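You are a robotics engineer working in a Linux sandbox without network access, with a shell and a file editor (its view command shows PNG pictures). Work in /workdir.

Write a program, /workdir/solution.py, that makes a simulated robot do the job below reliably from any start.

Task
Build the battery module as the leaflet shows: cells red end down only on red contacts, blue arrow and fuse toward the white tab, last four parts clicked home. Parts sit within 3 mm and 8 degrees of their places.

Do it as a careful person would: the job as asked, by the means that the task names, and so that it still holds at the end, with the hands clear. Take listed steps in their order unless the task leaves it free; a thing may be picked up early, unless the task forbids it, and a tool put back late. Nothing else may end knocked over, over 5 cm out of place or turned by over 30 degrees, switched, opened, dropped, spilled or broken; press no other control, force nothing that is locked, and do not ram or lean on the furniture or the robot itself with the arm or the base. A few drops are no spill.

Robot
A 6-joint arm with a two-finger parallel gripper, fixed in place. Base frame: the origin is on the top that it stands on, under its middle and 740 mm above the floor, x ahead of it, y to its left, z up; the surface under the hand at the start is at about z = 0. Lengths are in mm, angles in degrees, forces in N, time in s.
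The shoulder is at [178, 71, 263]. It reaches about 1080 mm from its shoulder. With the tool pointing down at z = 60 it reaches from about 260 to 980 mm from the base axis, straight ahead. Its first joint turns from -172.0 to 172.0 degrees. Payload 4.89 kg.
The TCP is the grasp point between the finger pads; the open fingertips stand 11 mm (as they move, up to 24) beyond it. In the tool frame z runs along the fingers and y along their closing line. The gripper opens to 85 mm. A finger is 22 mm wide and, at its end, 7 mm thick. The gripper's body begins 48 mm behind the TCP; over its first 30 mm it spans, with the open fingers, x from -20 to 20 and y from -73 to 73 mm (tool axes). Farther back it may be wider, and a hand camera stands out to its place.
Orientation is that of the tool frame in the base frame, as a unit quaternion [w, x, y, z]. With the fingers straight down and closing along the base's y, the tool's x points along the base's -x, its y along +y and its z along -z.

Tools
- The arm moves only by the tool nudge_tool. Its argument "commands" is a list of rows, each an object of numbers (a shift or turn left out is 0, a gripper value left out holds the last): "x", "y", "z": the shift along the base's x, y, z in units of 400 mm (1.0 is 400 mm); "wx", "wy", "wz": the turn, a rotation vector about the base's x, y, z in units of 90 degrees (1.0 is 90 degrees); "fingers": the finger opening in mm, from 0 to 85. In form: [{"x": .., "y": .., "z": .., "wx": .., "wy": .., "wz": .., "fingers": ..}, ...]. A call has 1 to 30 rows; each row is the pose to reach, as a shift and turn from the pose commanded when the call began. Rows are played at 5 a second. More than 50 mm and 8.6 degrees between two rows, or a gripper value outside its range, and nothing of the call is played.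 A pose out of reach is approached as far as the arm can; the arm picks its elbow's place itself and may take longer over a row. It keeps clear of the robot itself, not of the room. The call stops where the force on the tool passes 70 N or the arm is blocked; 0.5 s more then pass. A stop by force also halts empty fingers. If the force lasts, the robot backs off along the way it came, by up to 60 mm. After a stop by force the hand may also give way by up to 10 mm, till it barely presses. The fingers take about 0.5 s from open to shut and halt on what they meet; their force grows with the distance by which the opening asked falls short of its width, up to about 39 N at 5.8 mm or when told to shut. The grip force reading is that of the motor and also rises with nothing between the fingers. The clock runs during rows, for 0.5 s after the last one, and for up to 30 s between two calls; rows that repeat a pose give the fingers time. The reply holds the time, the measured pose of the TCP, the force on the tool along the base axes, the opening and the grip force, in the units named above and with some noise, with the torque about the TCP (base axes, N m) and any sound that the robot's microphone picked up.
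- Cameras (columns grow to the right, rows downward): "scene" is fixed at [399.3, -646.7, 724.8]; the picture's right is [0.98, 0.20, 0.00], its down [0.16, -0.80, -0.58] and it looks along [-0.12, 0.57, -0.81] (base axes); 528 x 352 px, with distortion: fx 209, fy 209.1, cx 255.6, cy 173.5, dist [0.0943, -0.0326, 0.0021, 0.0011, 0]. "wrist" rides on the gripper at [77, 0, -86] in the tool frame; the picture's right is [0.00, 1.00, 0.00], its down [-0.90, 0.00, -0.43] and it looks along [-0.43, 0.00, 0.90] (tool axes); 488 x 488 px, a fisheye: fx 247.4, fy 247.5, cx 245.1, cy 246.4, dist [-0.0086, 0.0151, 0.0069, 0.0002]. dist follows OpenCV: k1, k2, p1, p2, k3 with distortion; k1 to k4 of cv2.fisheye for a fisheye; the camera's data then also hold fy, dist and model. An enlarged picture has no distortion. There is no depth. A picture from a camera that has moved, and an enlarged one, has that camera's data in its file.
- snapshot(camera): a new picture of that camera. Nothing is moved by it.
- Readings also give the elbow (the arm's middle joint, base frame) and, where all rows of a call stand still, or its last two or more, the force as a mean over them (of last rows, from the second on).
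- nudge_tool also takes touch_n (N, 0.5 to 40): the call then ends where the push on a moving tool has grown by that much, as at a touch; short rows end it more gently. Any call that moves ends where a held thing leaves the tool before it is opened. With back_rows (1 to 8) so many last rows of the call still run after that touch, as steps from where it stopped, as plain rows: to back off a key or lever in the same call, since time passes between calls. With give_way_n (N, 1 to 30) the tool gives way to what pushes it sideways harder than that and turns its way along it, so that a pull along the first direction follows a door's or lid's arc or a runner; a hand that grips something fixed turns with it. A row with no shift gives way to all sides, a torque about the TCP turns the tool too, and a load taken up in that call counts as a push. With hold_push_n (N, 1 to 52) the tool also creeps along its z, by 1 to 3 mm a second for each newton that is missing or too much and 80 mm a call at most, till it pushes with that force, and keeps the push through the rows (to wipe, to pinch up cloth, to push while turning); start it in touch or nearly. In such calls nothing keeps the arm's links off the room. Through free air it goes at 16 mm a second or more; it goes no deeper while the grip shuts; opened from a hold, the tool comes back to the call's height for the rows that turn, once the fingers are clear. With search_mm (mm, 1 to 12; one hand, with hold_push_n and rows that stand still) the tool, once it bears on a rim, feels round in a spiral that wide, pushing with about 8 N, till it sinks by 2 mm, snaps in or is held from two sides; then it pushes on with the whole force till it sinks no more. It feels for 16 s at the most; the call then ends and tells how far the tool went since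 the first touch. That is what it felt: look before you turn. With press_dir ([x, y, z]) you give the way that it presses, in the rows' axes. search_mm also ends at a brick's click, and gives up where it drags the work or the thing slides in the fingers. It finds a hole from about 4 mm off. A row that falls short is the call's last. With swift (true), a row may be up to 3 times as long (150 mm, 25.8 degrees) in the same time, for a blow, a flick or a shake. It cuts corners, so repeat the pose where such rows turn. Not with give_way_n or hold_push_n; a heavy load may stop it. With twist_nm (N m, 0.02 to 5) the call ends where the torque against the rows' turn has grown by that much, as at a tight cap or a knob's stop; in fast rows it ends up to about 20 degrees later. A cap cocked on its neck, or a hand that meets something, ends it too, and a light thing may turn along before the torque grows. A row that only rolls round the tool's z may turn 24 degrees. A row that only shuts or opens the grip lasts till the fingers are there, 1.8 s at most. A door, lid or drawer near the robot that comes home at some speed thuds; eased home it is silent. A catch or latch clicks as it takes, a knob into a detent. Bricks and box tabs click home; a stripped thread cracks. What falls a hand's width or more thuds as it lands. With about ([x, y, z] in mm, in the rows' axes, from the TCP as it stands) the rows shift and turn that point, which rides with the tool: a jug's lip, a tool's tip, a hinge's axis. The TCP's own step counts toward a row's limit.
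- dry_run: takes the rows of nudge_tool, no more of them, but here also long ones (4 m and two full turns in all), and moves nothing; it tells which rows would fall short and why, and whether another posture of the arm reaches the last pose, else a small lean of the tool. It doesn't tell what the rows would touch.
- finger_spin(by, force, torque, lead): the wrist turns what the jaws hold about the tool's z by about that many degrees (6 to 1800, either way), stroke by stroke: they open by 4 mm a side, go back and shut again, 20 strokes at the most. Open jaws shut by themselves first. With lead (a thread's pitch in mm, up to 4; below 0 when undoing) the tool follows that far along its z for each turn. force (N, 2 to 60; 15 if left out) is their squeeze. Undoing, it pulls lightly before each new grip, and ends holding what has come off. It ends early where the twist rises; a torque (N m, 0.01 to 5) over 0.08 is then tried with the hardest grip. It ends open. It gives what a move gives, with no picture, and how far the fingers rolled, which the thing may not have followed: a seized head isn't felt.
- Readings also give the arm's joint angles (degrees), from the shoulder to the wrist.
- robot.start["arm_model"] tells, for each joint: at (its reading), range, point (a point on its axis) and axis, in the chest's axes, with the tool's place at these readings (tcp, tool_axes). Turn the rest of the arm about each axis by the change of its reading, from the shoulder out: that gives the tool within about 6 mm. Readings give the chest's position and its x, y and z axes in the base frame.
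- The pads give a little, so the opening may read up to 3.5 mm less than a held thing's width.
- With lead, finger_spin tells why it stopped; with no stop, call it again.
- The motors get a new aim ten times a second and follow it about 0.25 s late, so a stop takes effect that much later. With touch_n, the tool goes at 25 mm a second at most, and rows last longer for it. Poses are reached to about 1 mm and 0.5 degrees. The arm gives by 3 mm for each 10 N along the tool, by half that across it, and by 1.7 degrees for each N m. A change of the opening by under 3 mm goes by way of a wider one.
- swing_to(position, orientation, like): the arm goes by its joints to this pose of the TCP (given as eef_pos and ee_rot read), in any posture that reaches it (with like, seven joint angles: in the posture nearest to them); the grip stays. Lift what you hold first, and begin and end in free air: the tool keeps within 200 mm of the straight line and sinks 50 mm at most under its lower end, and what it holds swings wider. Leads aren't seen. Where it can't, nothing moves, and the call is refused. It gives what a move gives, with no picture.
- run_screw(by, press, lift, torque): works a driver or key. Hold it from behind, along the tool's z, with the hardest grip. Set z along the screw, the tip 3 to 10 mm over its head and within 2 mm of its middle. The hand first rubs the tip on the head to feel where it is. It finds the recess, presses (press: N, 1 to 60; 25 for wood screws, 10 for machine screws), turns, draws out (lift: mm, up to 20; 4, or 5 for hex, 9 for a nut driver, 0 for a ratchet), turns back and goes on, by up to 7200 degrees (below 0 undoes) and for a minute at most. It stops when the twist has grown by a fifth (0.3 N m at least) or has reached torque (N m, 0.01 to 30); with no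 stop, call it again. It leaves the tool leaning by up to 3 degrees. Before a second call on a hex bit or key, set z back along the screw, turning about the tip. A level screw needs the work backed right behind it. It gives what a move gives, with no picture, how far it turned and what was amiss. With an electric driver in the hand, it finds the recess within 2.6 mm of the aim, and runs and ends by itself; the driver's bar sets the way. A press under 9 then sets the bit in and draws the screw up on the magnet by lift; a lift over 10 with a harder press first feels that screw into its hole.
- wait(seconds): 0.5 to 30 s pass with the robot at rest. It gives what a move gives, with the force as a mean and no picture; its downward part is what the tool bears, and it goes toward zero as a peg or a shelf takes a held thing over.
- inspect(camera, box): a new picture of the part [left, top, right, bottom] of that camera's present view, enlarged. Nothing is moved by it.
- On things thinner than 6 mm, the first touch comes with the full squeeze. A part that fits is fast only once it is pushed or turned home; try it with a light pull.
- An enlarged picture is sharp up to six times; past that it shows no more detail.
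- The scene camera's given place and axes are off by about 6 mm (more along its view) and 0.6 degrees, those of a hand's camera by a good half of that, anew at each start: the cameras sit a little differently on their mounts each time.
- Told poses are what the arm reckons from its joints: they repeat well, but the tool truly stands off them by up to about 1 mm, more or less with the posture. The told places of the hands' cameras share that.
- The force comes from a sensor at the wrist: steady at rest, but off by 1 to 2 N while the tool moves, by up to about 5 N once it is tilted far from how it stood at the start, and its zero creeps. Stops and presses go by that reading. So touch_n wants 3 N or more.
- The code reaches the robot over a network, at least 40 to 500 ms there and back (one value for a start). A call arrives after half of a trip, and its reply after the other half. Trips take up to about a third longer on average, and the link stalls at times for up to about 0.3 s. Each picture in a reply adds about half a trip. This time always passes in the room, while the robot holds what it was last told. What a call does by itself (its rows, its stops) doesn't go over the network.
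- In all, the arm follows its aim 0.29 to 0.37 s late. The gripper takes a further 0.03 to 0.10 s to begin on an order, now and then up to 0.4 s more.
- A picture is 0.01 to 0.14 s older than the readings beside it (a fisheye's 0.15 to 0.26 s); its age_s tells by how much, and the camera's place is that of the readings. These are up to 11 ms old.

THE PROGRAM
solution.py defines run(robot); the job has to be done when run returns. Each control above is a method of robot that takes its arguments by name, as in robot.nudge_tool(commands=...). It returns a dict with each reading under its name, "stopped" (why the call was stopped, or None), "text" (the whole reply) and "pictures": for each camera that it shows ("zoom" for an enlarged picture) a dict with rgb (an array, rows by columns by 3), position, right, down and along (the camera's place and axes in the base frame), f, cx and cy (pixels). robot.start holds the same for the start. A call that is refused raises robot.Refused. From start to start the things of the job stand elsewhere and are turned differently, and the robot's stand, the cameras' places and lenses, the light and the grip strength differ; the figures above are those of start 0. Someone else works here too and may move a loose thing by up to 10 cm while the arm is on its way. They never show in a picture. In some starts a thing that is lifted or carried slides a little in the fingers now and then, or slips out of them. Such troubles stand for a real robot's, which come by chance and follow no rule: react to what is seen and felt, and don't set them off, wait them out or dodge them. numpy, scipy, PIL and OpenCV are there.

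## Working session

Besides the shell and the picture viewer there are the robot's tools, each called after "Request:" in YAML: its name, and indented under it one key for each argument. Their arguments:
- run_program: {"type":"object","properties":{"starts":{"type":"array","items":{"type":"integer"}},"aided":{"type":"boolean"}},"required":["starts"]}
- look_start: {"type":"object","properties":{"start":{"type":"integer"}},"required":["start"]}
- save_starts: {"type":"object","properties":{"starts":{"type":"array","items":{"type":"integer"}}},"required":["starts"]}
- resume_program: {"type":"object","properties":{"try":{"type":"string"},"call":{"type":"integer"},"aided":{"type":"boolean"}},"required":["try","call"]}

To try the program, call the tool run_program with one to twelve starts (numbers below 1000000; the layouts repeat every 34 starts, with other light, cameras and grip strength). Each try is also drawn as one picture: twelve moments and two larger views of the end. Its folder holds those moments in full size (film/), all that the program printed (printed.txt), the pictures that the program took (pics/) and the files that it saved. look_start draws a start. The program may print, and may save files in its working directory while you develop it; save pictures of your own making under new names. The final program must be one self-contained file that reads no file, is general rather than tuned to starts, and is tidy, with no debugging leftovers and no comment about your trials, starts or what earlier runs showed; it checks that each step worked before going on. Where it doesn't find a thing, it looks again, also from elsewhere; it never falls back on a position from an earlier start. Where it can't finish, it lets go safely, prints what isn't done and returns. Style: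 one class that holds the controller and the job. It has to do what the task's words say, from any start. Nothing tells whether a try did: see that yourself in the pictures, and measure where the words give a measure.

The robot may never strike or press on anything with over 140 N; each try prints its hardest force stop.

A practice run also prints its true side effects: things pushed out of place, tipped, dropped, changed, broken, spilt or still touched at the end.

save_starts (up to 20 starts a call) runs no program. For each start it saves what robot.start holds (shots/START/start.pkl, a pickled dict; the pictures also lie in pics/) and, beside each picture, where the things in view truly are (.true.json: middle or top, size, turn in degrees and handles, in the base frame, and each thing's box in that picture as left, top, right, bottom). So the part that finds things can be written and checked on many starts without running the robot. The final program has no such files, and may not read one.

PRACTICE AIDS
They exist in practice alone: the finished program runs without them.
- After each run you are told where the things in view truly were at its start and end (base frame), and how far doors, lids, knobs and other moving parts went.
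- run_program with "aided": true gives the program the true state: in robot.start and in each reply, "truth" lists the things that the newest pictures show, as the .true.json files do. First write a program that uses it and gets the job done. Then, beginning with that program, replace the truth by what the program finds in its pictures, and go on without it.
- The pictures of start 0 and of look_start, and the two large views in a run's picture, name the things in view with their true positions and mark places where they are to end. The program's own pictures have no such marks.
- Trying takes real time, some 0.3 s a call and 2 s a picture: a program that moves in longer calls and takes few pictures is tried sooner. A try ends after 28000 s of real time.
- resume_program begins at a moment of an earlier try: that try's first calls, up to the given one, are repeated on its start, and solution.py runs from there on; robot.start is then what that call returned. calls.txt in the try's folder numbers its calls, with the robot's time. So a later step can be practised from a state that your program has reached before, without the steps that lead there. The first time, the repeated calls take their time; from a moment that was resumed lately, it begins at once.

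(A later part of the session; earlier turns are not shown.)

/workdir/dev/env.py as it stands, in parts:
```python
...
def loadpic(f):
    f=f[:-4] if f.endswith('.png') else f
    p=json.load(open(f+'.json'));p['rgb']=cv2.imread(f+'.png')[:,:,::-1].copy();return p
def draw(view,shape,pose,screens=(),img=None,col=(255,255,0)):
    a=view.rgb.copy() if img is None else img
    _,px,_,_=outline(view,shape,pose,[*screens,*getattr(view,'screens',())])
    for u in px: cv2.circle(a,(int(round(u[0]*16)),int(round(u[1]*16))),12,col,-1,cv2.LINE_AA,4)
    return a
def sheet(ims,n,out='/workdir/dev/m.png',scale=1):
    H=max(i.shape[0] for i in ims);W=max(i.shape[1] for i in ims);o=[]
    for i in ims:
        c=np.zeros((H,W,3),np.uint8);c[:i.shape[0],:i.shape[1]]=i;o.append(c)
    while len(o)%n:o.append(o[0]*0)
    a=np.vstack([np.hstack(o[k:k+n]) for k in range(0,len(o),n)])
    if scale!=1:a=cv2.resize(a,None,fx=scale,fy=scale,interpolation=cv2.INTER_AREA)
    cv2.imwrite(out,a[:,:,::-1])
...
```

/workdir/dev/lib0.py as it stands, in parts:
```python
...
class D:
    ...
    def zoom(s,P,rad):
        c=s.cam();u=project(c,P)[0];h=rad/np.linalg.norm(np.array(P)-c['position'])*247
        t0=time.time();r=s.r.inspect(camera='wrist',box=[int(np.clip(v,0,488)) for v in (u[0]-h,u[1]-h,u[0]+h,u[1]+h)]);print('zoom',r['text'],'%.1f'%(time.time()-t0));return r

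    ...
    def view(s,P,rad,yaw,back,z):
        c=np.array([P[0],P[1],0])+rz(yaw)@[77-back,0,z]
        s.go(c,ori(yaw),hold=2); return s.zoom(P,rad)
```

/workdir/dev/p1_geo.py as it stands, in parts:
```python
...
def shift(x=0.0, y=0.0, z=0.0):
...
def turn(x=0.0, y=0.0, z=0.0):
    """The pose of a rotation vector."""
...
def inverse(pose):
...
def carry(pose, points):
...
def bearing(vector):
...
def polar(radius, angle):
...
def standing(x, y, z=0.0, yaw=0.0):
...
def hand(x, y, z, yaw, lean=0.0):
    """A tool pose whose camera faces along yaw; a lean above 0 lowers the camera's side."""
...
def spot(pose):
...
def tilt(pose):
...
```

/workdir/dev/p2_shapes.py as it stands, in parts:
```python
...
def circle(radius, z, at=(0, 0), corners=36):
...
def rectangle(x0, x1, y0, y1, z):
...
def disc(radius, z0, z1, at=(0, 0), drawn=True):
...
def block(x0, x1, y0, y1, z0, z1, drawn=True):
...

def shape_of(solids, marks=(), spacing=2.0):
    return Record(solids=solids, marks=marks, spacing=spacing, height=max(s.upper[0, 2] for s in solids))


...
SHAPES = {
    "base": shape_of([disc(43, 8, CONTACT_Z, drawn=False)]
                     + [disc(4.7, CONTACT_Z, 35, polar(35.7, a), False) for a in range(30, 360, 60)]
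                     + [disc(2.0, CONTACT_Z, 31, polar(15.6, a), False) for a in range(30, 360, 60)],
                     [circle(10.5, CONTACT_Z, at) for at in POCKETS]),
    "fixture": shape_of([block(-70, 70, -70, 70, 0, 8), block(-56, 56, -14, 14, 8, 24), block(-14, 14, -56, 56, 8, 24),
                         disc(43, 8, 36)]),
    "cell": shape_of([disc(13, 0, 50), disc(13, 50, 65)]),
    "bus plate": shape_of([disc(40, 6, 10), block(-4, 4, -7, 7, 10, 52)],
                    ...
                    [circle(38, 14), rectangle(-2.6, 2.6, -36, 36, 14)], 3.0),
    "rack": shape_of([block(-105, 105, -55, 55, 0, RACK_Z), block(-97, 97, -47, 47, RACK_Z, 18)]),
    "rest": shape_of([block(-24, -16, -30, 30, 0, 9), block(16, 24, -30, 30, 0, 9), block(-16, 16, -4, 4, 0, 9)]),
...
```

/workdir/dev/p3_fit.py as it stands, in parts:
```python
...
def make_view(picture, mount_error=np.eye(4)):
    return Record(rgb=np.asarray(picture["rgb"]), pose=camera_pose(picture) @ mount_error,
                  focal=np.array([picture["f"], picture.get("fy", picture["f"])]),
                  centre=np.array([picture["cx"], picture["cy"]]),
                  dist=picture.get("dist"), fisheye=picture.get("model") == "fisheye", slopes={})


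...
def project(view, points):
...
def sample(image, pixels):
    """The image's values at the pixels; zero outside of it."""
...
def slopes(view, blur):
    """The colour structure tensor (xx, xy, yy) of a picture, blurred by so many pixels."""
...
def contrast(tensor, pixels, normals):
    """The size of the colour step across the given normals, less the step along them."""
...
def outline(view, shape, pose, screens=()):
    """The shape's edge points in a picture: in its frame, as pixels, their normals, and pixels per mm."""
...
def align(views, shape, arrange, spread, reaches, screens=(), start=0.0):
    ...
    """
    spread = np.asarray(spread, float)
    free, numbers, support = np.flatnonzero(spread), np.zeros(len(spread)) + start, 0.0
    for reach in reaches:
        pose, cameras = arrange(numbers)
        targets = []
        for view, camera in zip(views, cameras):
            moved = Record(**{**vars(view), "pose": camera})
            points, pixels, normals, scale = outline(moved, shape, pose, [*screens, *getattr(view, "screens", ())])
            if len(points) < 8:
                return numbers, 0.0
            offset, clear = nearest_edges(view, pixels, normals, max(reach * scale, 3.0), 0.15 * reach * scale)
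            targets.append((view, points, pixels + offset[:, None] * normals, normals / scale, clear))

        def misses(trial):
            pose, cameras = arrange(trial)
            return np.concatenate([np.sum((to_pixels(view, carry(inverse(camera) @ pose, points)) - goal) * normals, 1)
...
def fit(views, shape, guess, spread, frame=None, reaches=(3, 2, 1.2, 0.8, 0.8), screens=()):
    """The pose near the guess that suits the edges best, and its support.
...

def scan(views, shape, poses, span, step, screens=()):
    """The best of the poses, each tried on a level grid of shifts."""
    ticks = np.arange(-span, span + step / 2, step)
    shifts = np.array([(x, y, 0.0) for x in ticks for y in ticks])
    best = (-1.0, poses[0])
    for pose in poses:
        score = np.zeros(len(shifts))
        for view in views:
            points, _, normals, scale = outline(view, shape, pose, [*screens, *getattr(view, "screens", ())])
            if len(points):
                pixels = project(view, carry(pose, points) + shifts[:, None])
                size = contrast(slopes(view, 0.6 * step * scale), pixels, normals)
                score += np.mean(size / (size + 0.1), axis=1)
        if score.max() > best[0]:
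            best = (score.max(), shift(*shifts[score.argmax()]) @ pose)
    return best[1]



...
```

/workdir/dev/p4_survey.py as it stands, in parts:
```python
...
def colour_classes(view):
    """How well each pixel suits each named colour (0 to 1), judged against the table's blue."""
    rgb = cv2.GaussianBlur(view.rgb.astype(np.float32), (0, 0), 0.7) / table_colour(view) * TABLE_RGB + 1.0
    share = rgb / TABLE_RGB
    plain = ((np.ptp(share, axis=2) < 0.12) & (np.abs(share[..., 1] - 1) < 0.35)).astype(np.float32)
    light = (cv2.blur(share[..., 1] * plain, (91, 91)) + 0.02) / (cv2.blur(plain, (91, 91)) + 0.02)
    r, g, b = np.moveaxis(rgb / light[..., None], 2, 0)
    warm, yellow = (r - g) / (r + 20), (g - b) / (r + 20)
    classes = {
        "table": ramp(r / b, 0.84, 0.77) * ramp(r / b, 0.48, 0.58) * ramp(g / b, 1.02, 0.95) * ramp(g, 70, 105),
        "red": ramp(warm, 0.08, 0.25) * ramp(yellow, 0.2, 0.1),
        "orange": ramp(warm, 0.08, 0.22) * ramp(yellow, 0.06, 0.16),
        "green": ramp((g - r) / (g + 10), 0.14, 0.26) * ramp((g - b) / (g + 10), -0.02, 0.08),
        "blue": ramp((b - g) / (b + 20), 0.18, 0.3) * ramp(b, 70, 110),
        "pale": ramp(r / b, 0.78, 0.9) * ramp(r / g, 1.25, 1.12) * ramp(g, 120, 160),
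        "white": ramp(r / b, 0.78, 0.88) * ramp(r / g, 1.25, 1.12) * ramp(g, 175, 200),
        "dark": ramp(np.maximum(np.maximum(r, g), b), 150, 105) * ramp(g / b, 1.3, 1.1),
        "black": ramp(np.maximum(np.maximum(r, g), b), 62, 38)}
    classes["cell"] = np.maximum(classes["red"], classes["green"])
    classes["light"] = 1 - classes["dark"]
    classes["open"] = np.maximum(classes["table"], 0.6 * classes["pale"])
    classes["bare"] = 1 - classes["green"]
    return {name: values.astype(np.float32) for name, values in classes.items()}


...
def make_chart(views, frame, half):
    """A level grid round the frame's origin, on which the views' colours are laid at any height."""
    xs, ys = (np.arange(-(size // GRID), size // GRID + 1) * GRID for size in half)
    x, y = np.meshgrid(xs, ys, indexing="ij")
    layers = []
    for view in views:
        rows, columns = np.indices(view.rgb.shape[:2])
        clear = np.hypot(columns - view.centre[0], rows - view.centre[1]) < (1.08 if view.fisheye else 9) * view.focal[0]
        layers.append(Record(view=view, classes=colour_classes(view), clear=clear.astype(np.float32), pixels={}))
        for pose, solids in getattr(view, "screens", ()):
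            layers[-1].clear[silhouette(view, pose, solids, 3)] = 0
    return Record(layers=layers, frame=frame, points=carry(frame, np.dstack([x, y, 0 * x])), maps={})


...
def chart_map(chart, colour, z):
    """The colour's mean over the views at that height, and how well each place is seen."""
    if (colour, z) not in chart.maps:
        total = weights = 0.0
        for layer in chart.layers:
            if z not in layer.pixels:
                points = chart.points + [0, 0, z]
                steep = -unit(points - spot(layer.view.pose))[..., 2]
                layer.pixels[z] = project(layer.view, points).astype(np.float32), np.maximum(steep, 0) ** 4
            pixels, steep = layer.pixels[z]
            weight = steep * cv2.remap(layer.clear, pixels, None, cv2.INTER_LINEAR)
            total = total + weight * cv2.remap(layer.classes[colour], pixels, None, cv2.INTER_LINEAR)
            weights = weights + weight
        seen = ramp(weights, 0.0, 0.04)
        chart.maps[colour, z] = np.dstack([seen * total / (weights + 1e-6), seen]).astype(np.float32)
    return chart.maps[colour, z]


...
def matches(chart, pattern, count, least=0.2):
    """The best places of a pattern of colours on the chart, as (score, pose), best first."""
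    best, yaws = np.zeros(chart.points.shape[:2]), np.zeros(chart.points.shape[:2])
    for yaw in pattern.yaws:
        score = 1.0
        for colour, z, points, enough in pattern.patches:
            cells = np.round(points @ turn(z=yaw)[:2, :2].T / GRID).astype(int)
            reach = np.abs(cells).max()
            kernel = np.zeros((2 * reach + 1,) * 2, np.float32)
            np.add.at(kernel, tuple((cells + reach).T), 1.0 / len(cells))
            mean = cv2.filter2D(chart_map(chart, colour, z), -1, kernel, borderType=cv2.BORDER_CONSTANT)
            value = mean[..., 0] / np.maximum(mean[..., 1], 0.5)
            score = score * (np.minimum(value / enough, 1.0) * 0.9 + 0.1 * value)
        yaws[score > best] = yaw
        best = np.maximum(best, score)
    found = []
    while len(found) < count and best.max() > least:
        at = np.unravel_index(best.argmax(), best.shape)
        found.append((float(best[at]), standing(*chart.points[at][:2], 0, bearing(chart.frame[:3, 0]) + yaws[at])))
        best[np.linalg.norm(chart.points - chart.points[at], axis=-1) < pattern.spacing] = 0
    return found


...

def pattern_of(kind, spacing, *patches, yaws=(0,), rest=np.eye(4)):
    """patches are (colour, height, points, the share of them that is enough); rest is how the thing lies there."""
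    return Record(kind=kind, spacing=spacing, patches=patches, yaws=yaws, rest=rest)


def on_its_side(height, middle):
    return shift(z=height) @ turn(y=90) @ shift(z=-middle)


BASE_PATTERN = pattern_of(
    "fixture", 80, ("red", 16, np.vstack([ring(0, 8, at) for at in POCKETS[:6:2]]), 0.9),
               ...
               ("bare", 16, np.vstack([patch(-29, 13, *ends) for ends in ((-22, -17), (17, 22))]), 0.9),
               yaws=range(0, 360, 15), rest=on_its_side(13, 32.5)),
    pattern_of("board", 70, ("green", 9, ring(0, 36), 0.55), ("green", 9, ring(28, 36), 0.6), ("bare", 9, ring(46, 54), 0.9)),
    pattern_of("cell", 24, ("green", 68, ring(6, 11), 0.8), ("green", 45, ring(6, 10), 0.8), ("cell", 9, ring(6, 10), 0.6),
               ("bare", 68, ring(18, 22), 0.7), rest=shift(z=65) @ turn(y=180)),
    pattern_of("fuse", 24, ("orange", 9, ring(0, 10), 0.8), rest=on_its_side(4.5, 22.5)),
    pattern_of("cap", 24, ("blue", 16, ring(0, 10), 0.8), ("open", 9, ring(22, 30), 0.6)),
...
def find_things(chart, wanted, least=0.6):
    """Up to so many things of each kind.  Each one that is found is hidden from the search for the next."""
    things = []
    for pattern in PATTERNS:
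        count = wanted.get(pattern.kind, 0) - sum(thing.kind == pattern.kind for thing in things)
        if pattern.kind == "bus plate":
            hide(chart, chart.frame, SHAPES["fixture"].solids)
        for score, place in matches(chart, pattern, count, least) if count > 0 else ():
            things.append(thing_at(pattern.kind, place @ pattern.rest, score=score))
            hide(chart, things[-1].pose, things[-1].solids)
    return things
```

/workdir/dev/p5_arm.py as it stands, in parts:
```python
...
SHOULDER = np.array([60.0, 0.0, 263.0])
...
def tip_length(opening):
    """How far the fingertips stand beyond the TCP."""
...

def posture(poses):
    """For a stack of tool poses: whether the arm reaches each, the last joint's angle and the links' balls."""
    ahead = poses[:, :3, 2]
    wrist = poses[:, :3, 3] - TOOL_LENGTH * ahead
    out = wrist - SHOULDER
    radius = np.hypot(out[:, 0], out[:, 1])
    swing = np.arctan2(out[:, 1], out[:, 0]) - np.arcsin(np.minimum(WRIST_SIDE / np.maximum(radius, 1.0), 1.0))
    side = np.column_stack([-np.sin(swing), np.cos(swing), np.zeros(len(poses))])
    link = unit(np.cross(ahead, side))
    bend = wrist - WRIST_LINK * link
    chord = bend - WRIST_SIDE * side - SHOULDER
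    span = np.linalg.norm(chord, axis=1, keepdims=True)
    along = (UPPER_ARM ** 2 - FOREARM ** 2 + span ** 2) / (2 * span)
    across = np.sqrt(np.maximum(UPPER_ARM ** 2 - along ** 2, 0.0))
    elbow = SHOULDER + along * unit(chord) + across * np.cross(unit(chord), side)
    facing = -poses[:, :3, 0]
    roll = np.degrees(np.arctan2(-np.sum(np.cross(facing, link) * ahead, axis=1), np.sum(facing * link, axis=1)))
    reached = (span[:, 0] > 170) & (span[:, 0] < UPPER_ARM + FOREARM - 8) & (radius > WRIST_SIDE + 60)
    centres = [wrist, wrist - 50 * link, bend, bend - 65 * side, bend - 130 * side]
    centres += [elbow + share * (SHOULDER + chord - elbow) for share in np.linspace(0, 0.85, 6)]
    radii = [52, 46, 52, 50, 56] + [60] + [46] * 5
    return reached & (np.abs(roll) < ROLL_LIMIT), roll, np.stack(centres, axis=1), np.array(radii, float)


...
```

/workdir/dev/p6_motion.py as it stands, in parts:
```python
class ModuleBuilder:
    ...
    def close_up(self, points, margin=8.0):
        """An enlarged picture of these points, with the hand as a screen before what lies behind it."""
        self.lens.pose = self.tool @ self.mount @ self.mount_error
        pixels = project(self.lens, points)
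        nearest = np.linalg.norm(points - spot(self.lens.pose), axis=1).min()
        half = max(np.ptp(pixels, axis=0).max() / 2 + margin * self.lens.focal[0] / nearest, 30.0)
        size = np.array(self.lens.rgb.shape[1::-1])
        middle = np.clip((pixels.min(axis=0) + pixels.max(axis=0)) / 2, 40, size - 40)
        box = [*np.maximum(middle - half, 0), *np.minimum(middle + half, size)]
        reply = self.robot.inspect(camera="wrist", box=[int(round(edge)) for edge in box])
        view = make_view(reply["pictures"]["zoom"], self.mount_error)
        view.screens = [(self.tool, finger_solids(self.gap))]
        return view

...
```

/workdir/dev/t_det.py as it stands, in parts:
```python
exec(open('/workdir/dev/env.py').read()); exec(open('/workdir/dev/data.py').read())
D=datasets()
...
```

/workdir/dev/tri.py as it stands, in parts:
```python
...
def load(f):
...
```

```bash
cd /workdir; python3 - <<'E'
s=open('dev/p2_shapes.py').read()
s=s.replace('''def shape_of(solids, marks=(), spacing=2.0):
    return Record(solids=solids, marks=marks, spacing=spacing, height=max(s.upper[0, 2] for s in solids))
''','''def shape_of(solids, marks=(), spacing=2.0, paint=(), period=0):
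    """paint holds (colour, points); the shape looks the same after a turn by period, 0 if it is round."""
    return Record(solids=solids, marks=marks, spacing=spacing, paint=paint, period=period,
                  height=max(solid.upper[0, 2] for solid in solids))
''')
a=s.index('    "cell": shape_of');b=s.index('    "rack": shape_of')
s=s[:a]+'''    "cell": shape_of([disc(13, 0, 50), disc(13, 50, 65)], paint=[("red", circle(9, 61, corners=8)),
                                                                  ("green", circle(9, 4, corners=8))]),
    "bus plate": shape_of([disc(40, 6, 10), block(-4, 4, -7, 7, 10, 52)],
                          [np.array([[30.5, -7, 10.2], [39.5, 0, 10.2], [30.5, 7, 10.2]])]
                          + [carry(turn(z=a), rectangle(-20.2, 20.2, 18.4, 28.4, 10.2)) for a in (0, 120, 240)],
                          3.0, [("blue", circle(2, 10.2, (33.5, 0), 6))], 360),
    "sleeve": shape_of([disc(16, 0, 26)], [circle(9.0, 26)]),
    "board": shape_of([disc(38.5, 0, 3), block(18, 32, -16.7, 16.7, 3, 17), block(-31.5, -18.5, -13.3, 13.3, 3, 20)],
                      [rectangle(-4.4, 4.4, -7.4, 7.4, 3), rectangle(23.6, 26.4, -13.3, 13.3, 17)],
                      2.5, [("dark", rectangle(21, 29, -12, 12, 12))], 360),
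    "cap": shape_of([disc(12.5, 0, 18)], paint=[("blue", circle(8, 9, corners=8))]),
    "fuse": shape_of([block(-4.5, 4.5, -14.5, 14.5, 12, 33), block(-0.8, 0.8, -12.6, -5, 0, 12),
                      block(-0.8, 0.8, 5, 12.6, 0, 12)], spacing=1.2,
                     paint=[("orange", np.array([[0, y, z] for y in (-11, 0, 11) for z in (16, 29)], float))], period=180),
    "case": shape_of([disc(43, 0, 136)], [circle(41, 136)], 4.0),
    "lid": shape_of([disc(40.6, 0, 11, drawn=False), disc(43, 11, 14)],
                    [circle(38, 14), rectangle(-2.6, 2.6, -36, 36, 14)], 3.0, period=180),
'''+s[b:]
s+='''

# ---------------------------------------------------------------- how parts rest and how they are gripped

UP, SIDE, DOWN = "up", "side", "down"
LYING = {"cell": (13.0, 32.5), "fuse": (4.5, 22.5), "sleeve": (16.0, 13.0), "cap": (12.5, 9.0)}


def resting(kind, rest):
    """The part's pose in a level frame on the table under it; on its side, its z lies along that frame's x."""
    if rest == SIDE:
        height, middle = LYING[kind]
        return shift(z=height) @ turn(y=90) @ shift(z=-middle)
    return np.eye(4) if rest == UP else shift(z=SHAPES[kind].height) @ turn(y=180)


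def rest_of(pose):
    return UP if pose[2, 2] > 0.7 else DOWN if pose[2, 2] < -0.7 else SIDE


def footing(kind, pose):
    """The frame under a part in which it rests as in resting."""
    rest = rest_of(pose)
    if rest == SIDE:
        rolls = [pose @ turn(z=roll) for roll in np.arange(0, 360, SHAPES[kind].period or 1.0)]
        pose = min(rolls, key=lambda rolled: rolled[2, 0])
    return pose @ inverse(resting(kind, rest))


def pinch(point, width, depth, floor, yaws, leans=(0, 15, 25, 35, 45), spares=(14, 7)):
    """Pads on both sides of point, their tips up to depth past it, but not below floor; leans go either way."""
    return Record(point=np.array(point, float), width=width, depth=depth, floor=floor, yaws=yaws, spares=spares,
                  leans=sorted({side * lean for lean in leans for side in (1, -1)}))


ALL_ROUND = range(0, 360, 15)
PINCHES = {
    ("cell", UP): [pinch((0, 0, 60), 26, 4, 0, ALL_ROUND, [0]), pinch((0, 0, 50), 26, 8, 0, ALL_ROUND, [15, 25, 35, 45])],
    ("cell", SIDE): [pinch((x, 0, 13), 26, 8, 1.5, (0, 180)) for x in (0, -14, 14)],
    ("bus plate", UP): [pinch((0, 0, 40), 8, 11, 14, (90, 270)), pinch((0, 0, 40), 14, 11, 14, (0, 180))],
    ("sleeve", UP): [pinch((0, 0, 18), 32, 8, 1.5, ALL_ROUND)],
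    ("sleeve", SIDE): [pinch((0, 0, 16), 32, 8, 1.5, (0, 180))],
    ("board", UP): [pinch((25, 0, 12), 14, 5.5, 5, (90, 270), spares=(9,)), pinch((25, 0, 12), 33.4, 5.5, 5, (0, 180))],
    ("cap", UP): [pinch((0, 0, 13), 25, 5, 1.5, ALL_ROUND)],
    ("cap", SIDE): [pinch((0, 0, 12.5), 25, 8, 1.5, (0, 180))],
    ("fuse", SIDE): [pinch((x, 0, 4.5), 29, 4, 1.2, (0, 180), (0, 20, 40, 45)) for x in (0, 4)],
    ("case", UP): [pinch((*polar(42, a), 127), 3, 8, 0, (a + 90, a - 90), spares=(14,)) for a in ALL_ROUND],
    ("lid", UP): [pinch((0, 0, 10), 5, 4, 5, (90, 270))],
}
PINCHES.update({(kind, DOWN): PINCHES[kind, UP] for kind in ("cell", "sleeve", "cap")})
'''
open('dev/p2_shapes.py','w').write(s)

s=open('dev/p3_fit.py').read()
s=s.replace('''slopes={})
''','''slopes={},
                  classes={}, screens=[])
''').replace('[*screens, *getattr(view, "screens", ())]','[*screens, *view.screens]')
s=s.replace('''                score += np.mean(size / (size + 0.1), axis=1)
''','''                score += np.mean(size / (size + 0.1), axis=1) + 0.3 * painted(view, shape, pose, shifts[:, None])
''')
s=s.replace('''def scan(views''','''def painted(view, shape, pose, shifts=0.0):
    """How well the shape's colours show where they belong, from 0 to 1."""
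    shares = [sample(colour_classes(view)[colour], project(view, carry(pose, points) + shifts)).mean(axis=-1)
              for colour, points in shape.paint]
    return np.mean(shares, axis=0) if shares else 1.0


def scan(views''')
open('dev/p3_fit.py','w').write(s)

s=open('dev/p4_survey.py').read()
s=s.replace('''    rgb = cv2.GaussianBlur(view.rgb''','''    if view.classes:
        return view.classes
    rgb = cv2.GaussianBlur(view.rgb''').replace('''    return {name: values.astype(np.float32) for name, values in classes.items()}''','''    view.classes.update({name: values.astype(np.float32) for name, values in classes.items()})
    return view.classes''')
s=s.replace('getattr(view, "screens", ())','view.screens').replace("classes=colour_classes(view), ","").replace("layer.classes[colour]","colour_classes(layer.view)[colour]")
s=s.replace('''def on_its_side(height, middle):
    return shift(z=height) @ turn(y=90) @ shift(z=-middle)


''','').replace("rest=np.eye(4)","rest=UP").replace("rest=on_its_side(13, 32.5)","rest=SIDE").replace("rest=on_its_side(4.5, 22.5)","rest=SIDE").replace("rest=shift(z=65) @ turn(y=180)","rest=DOWN")
s=s.replace("place @ pattern.rest, score=score","place @ resting(pattern.kind, pattern.rest), pattern=pattern, score=score")
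s=s.replace('''    found = []
    while len(found)''','''    best[np.linalg.norm(chart.points[..., :2] - SHOULDER[:2], axis=-1) < 170] = 0
    found = []
    while len(found)''')
open('dev/p4_survey.py','w').write(s)

s=open('dev/p5_arm.py').read()
s=s.replace('''def posture(poses):''','''def grip_of(frame, at, yaw, lean, spare):
    """The tool's pose for a pinch on a part that rests in frame."""
    slant = np.radians(abs(lean))
    depth = min(at.depth, (at.point[2] - at.floor - 11.0 * np.sin(slant)) / np.cos(slant))
    return Record(pose=frame @ hand(*at.point, yaw, lean) @ shift(z=depth - tip_length(at.width)), at=at, lean=lean,
                  opening=at.width + spare, pivot=shift(z=tip_length(at.width) - depth))


def grips_of(kind, pose):
    frame = footing(kind, pose)
    return [grip_of(frame, at, yaw, lean, spare) for at in PINCHES.get((kind, rest_of(pose)), ())
            for yaw in at.yaws for lean in at.leans for spare in at.spares]


def posture(poses):''')
open('dev/p5_arm.py','w').write(s)
s=open('dev/env.py').read()
s=s.replace("*getattr(view,'screens',())","*view.screens")
open('dev/env.py','w').write(s)
E
python3 - <<'E'
exec(open('/workdir/dev/env.py').read())
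# offline test of close-up fits on the start 0 close-ups
E=np.load('/workdir/dev/E0.npy')
if E.shape!=(4,4): E=shift(*E[:3])@turn(*E[3:6])
S={'bus plate':(288,-94),'sleeve':(379,-119),'board':(303,-393),'cap':(120,-272),'fuse':(273,-219),'case':(585,-448),'lid':(168,-379),'cell':(426,-375)}
fs=sorted(glob.glob('/workdir/runs/00[567]_start0/pics/*zoom.png'))
ims=[]
for kind,c in S.items():
    sh=SHAPES[kind];rest=SIDE if kind=='fuse' else UP
    V=[]
    for f in fs:
        v=make_view(loadpic(f),E);u=project(v,np.array([[*c,sh.height/2 if rest==UP else 4]],float))[0]
        if 150<u[0]<338 and 150<u[1]<338: V.append(v)
    if not V: print(kind,'none');continue
    v=V[0];t0=time.time()
    per=360 if rest==SIDE else sh.period
    poses=[standing(c[0]+4,c[1]-3,0,y)@resting(kind,rest) for y in (range(0,per,10) if per else [0])]
    g=scan([v],sh,poses,15,2.5);t1=time.time()
    p,s=fit([v],sh,g,[4,4,0,0,0,8]);
    p2,s2=fit(V,sh,p,[2,2,3,4,4,3])
    print(kind,len(V),spot(p),round(bearing(footing(kind,p)[:3,0])),round(s,2),'|',spot(p2),round(tilt(footing(kind,p2)),1),round(s2,2),'paint',round(float(painted(v,sh,p)),2),f'{t1-t0:.1f} {time.time()-t1:.1f}')
    ims.append(draw(v,sh,p))
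sheet(ims,4,scale=0.9)
E
```

```text
bus plate 3 [287.32 -92.62   0.  ] -155 0.61 | [287.07 -93.     1.82] 0.2 0.83 paint 1.0 0.3 0.2
sleeve 4 [ 378.09 -117.53    0.  ] 0 0.5 | [ 378.13 -117.5     0.1 ] 0.1 0.33 paint 1.0 0.0 0.3
board 2 [ 302.58 -391.71    0.  ] 17 0.7 | [ 302.52 -391.71   -0.24] 0.1 0.8 paint 1.0 0.3 0.1
cap 2 [ 119.52 -270.63    0.  ] 0 0.97 | [ 119.43 -270.36   -0.79] 1.0 0.95 paint 1.0 0.1 0.1
fuse 2 [ 259.26 -227.82    4.5 ] 38 0.99 | [ 259.12 -227.72    4.77] 5.4 0.78 paint 1.0 0.2 0.1
case 4 [ 584.38 -447.24    0.  ] 0 0.26 | [ 583.86 -447.71   -0.76] 0.2 0.5 paint 1.0 0.0 0.1
lid 2 [ 167.26 -378.09    0.  ] 6 0.9 | [ 167.35 -378.      0.06] 0.1 0.89 paint 1.0 0.1 0.1
cell 2 [ 425.93 -374.14    0.  ] 0 0.99 | [ 426.66 -374.57   -0.76] 0.6 0.78 paint 0.5 0.1 0.1
```

View /workdir/dev/m.png

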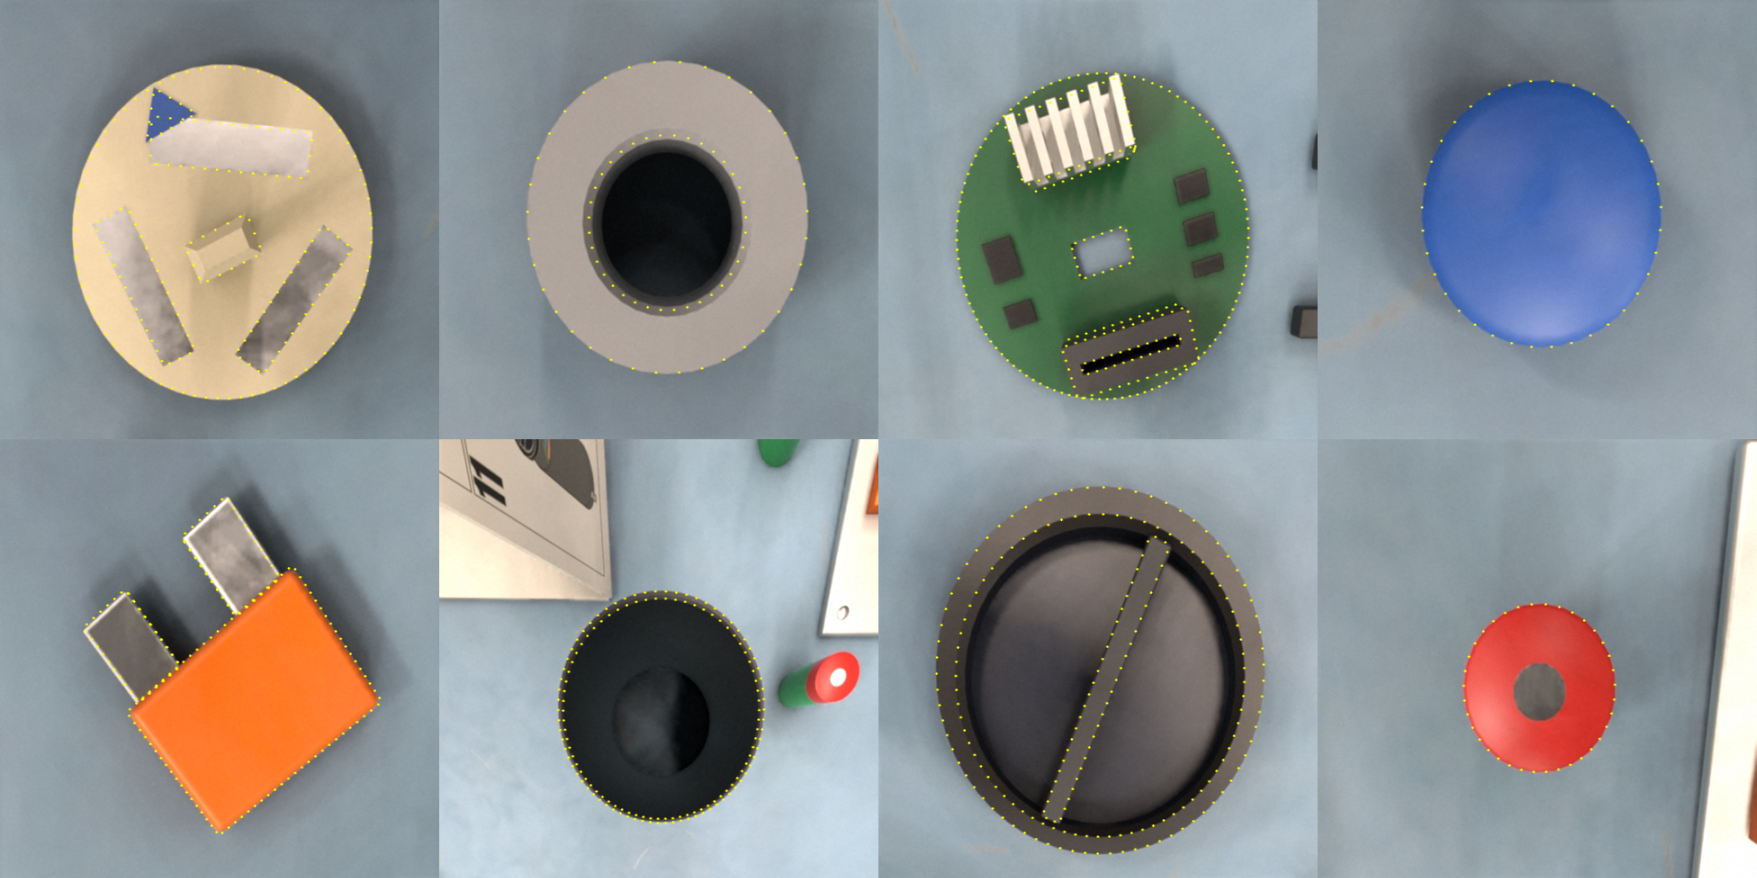

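```bash
cd /workdir; cat > dev/t_dims.py <<'E'
exec(open('/workdir/dev/env.py').read())
E=np.load('/workdir/dev/E0.npy')
if E.shape!=(4,4): E=shift(*E[:3])@turn(*E[3:6])
S={'bus plate':(288,-94),'sleeve':(379,-119),'board':(303,-393),'cap':(120,-272),'fuse':(273,-219),'case':(585,-448),'lid':(168,-379),'cell':(426,-375)}
fs=sorted(glob.glob('/workdir/runs/00[567]_start0/pics/*zoom.png'))
def views_of(kind):
    sh=SHAPES[kind];rest=SIDE if kind=='fuse' else UP;c=S[kind];V=[]
    for f in fs:
        v=make_view(loadpic(f),E);u=project(v,np.array([[*c,sh.height/2 if rest==UP else 4]],float))[0]
        if 120<u[0]<368 and 120<u[1]<368: V.append(v)
    per=360 if rest==SIDE else sh.period
    g=scan(V[:1],sh,[standing(*c,0,y)@resting(kind,rest) for y in (range(0,per,10) if per else [0])],15,2.5)
    return V,fit(V,sh,g,[4,4,0,0,0,8])[0]
def sharp(V,sh,p):
    t=[]
    for v in V:
        _,px,n,sc=outline(v,sh,p);c=contrast(slopes(v,0.25*sc),px,n);t.append(np.mean(c/(c+0.1)))
    return np.mean(t)
def tune(kind,make,P,spread=[2,2,0,0,0,3]):
    V,p=views_of(kind)
    for step in (0.8,0.4,0.4,0.2,0.2,0.1):
        p=fit(V,make(**P),p,spread,reaches=(1.2,0.8))[0]
        for k in P:
            sc=[sharp(V,make(**{**P,k:P[k]+d*step}),p) for d in(-2,-1,0,1,2)];P[k]=round(P[k]+(np.argmax(sc)-2)*step,2)
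    print(kind,len(V),{k:float(v) for k,v in P.items()},round(fit(V,make(**P),p,spread)[1],2),spot(p),round(tilt(footing(kind,p)),1))
    return [draw(v,make(**P),p) for v in V]
if __name__=='__main__':
    ims=[]
    ims+=tune('bus plate',lambda r,z0,z1,a,b,t:shape_of([disc(r,z0,z1),block(-a,a,-b,b,z1,t)],[carry(turn(z=k), rectangle(-20.2, 20.2, 18.4, 28.4, z1+.3)) for k in (0, 120, 240)],1.5),dict(r=40,z0=7.5,z1=11.5,a=4,b=7,t=50))[1:]
    ims+=tune('sleeve',lambda r,h,b:shape_of([disc(r,0,h)],[circle(b,h)]),dict(r=16,h=26,b=10))[1:3]
    ims+=tune('fuse',lambda t,w,z0,z1,bt,y0,y1,e:shape_of([block(-t,t,-w,w,z0,z1),block(-bt,bt,-y1,-y0,e,z0),block(-bt,bt,y0,y1,e,z0)],spacing=1),dict(t=4.5,w=14.5,z0=12,z1=33,bt=.8,y0=5,y1=12.6,e=0))[1:]
    ims+=tune('lid',lambda r,z0,z1,ri,b,l,bz:shape_of([disc(r,z0,z1)],[circle(ri,z1),rectangle(-b,b,-l,l,bz)]),dict(r=43,z0=11,z1=14,ri=38,b=2.6,l=36,bz=14))[1:]
    ims+=tune('case',lambda r,h,ri:shape_of([disc(r,0,h)],[circle(ri,h)],4),dict(r=43,h=136,ri=41))[1:2]
    ims+=tune('cap',lambda r,h:shape_of([disc(r,0,h)]),dict(r=12.5,h=18))[1:]
    tune('cell',lambda r,h,b:shape_of([disc(r,0,b),disc(r,b,h)]),dict(r=13,h=65,b=50))
    sheet(ims,4,scale=0.9)
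E
python3 dev/t_dims.py
```

```text
bus plate 3 {'r': 40.0, 'z0': 7.8, 'z1': 11.8, 'a': 4.0, 'b': 7.1, 't': 51.5} 0.83 [287.11 -93.04   0.  ] 0.0
sleeve 4 {'r': 16.0, 'h': 25.7, 'b': 8.6} 0.44 [ 378.1 -117.5    0. ] 0.0
fuse 2 {'t': 3.5, 'w': 14.4, 'z0': 12.0, 'z1': 32.9, 'bt': 0.5, 'y0': 5.0, 'y1': 12.7, 'e': 0.1} 0.87 [ 259.14 -227.72    4.5 ] 0.0
lid 2 {'r': 43.1, 'z0': 13.7, 'z1': 14.0, 'ri': 38.0, 'b': 0.0, 'l': 33.4, 'bz': 9.9} 0.94 [ 167.37 -378.02    0.  ] 0.0
case 4 {'r': 42.6, 'h': 136.4, 'ri': 42.3} 0.57 [ 584.04 -447.27    0.  ] 0.0
cap 2 {'r': 12.5, 'h': 17.2} 0.94 [ 119.55 -270.61    0.  ] 0.0
cell 2 {'r': 13.1, 'h': 64.3, 'b': 50.9} 0.89 [ 425.94 -374.53    0.  ] 0.0
```

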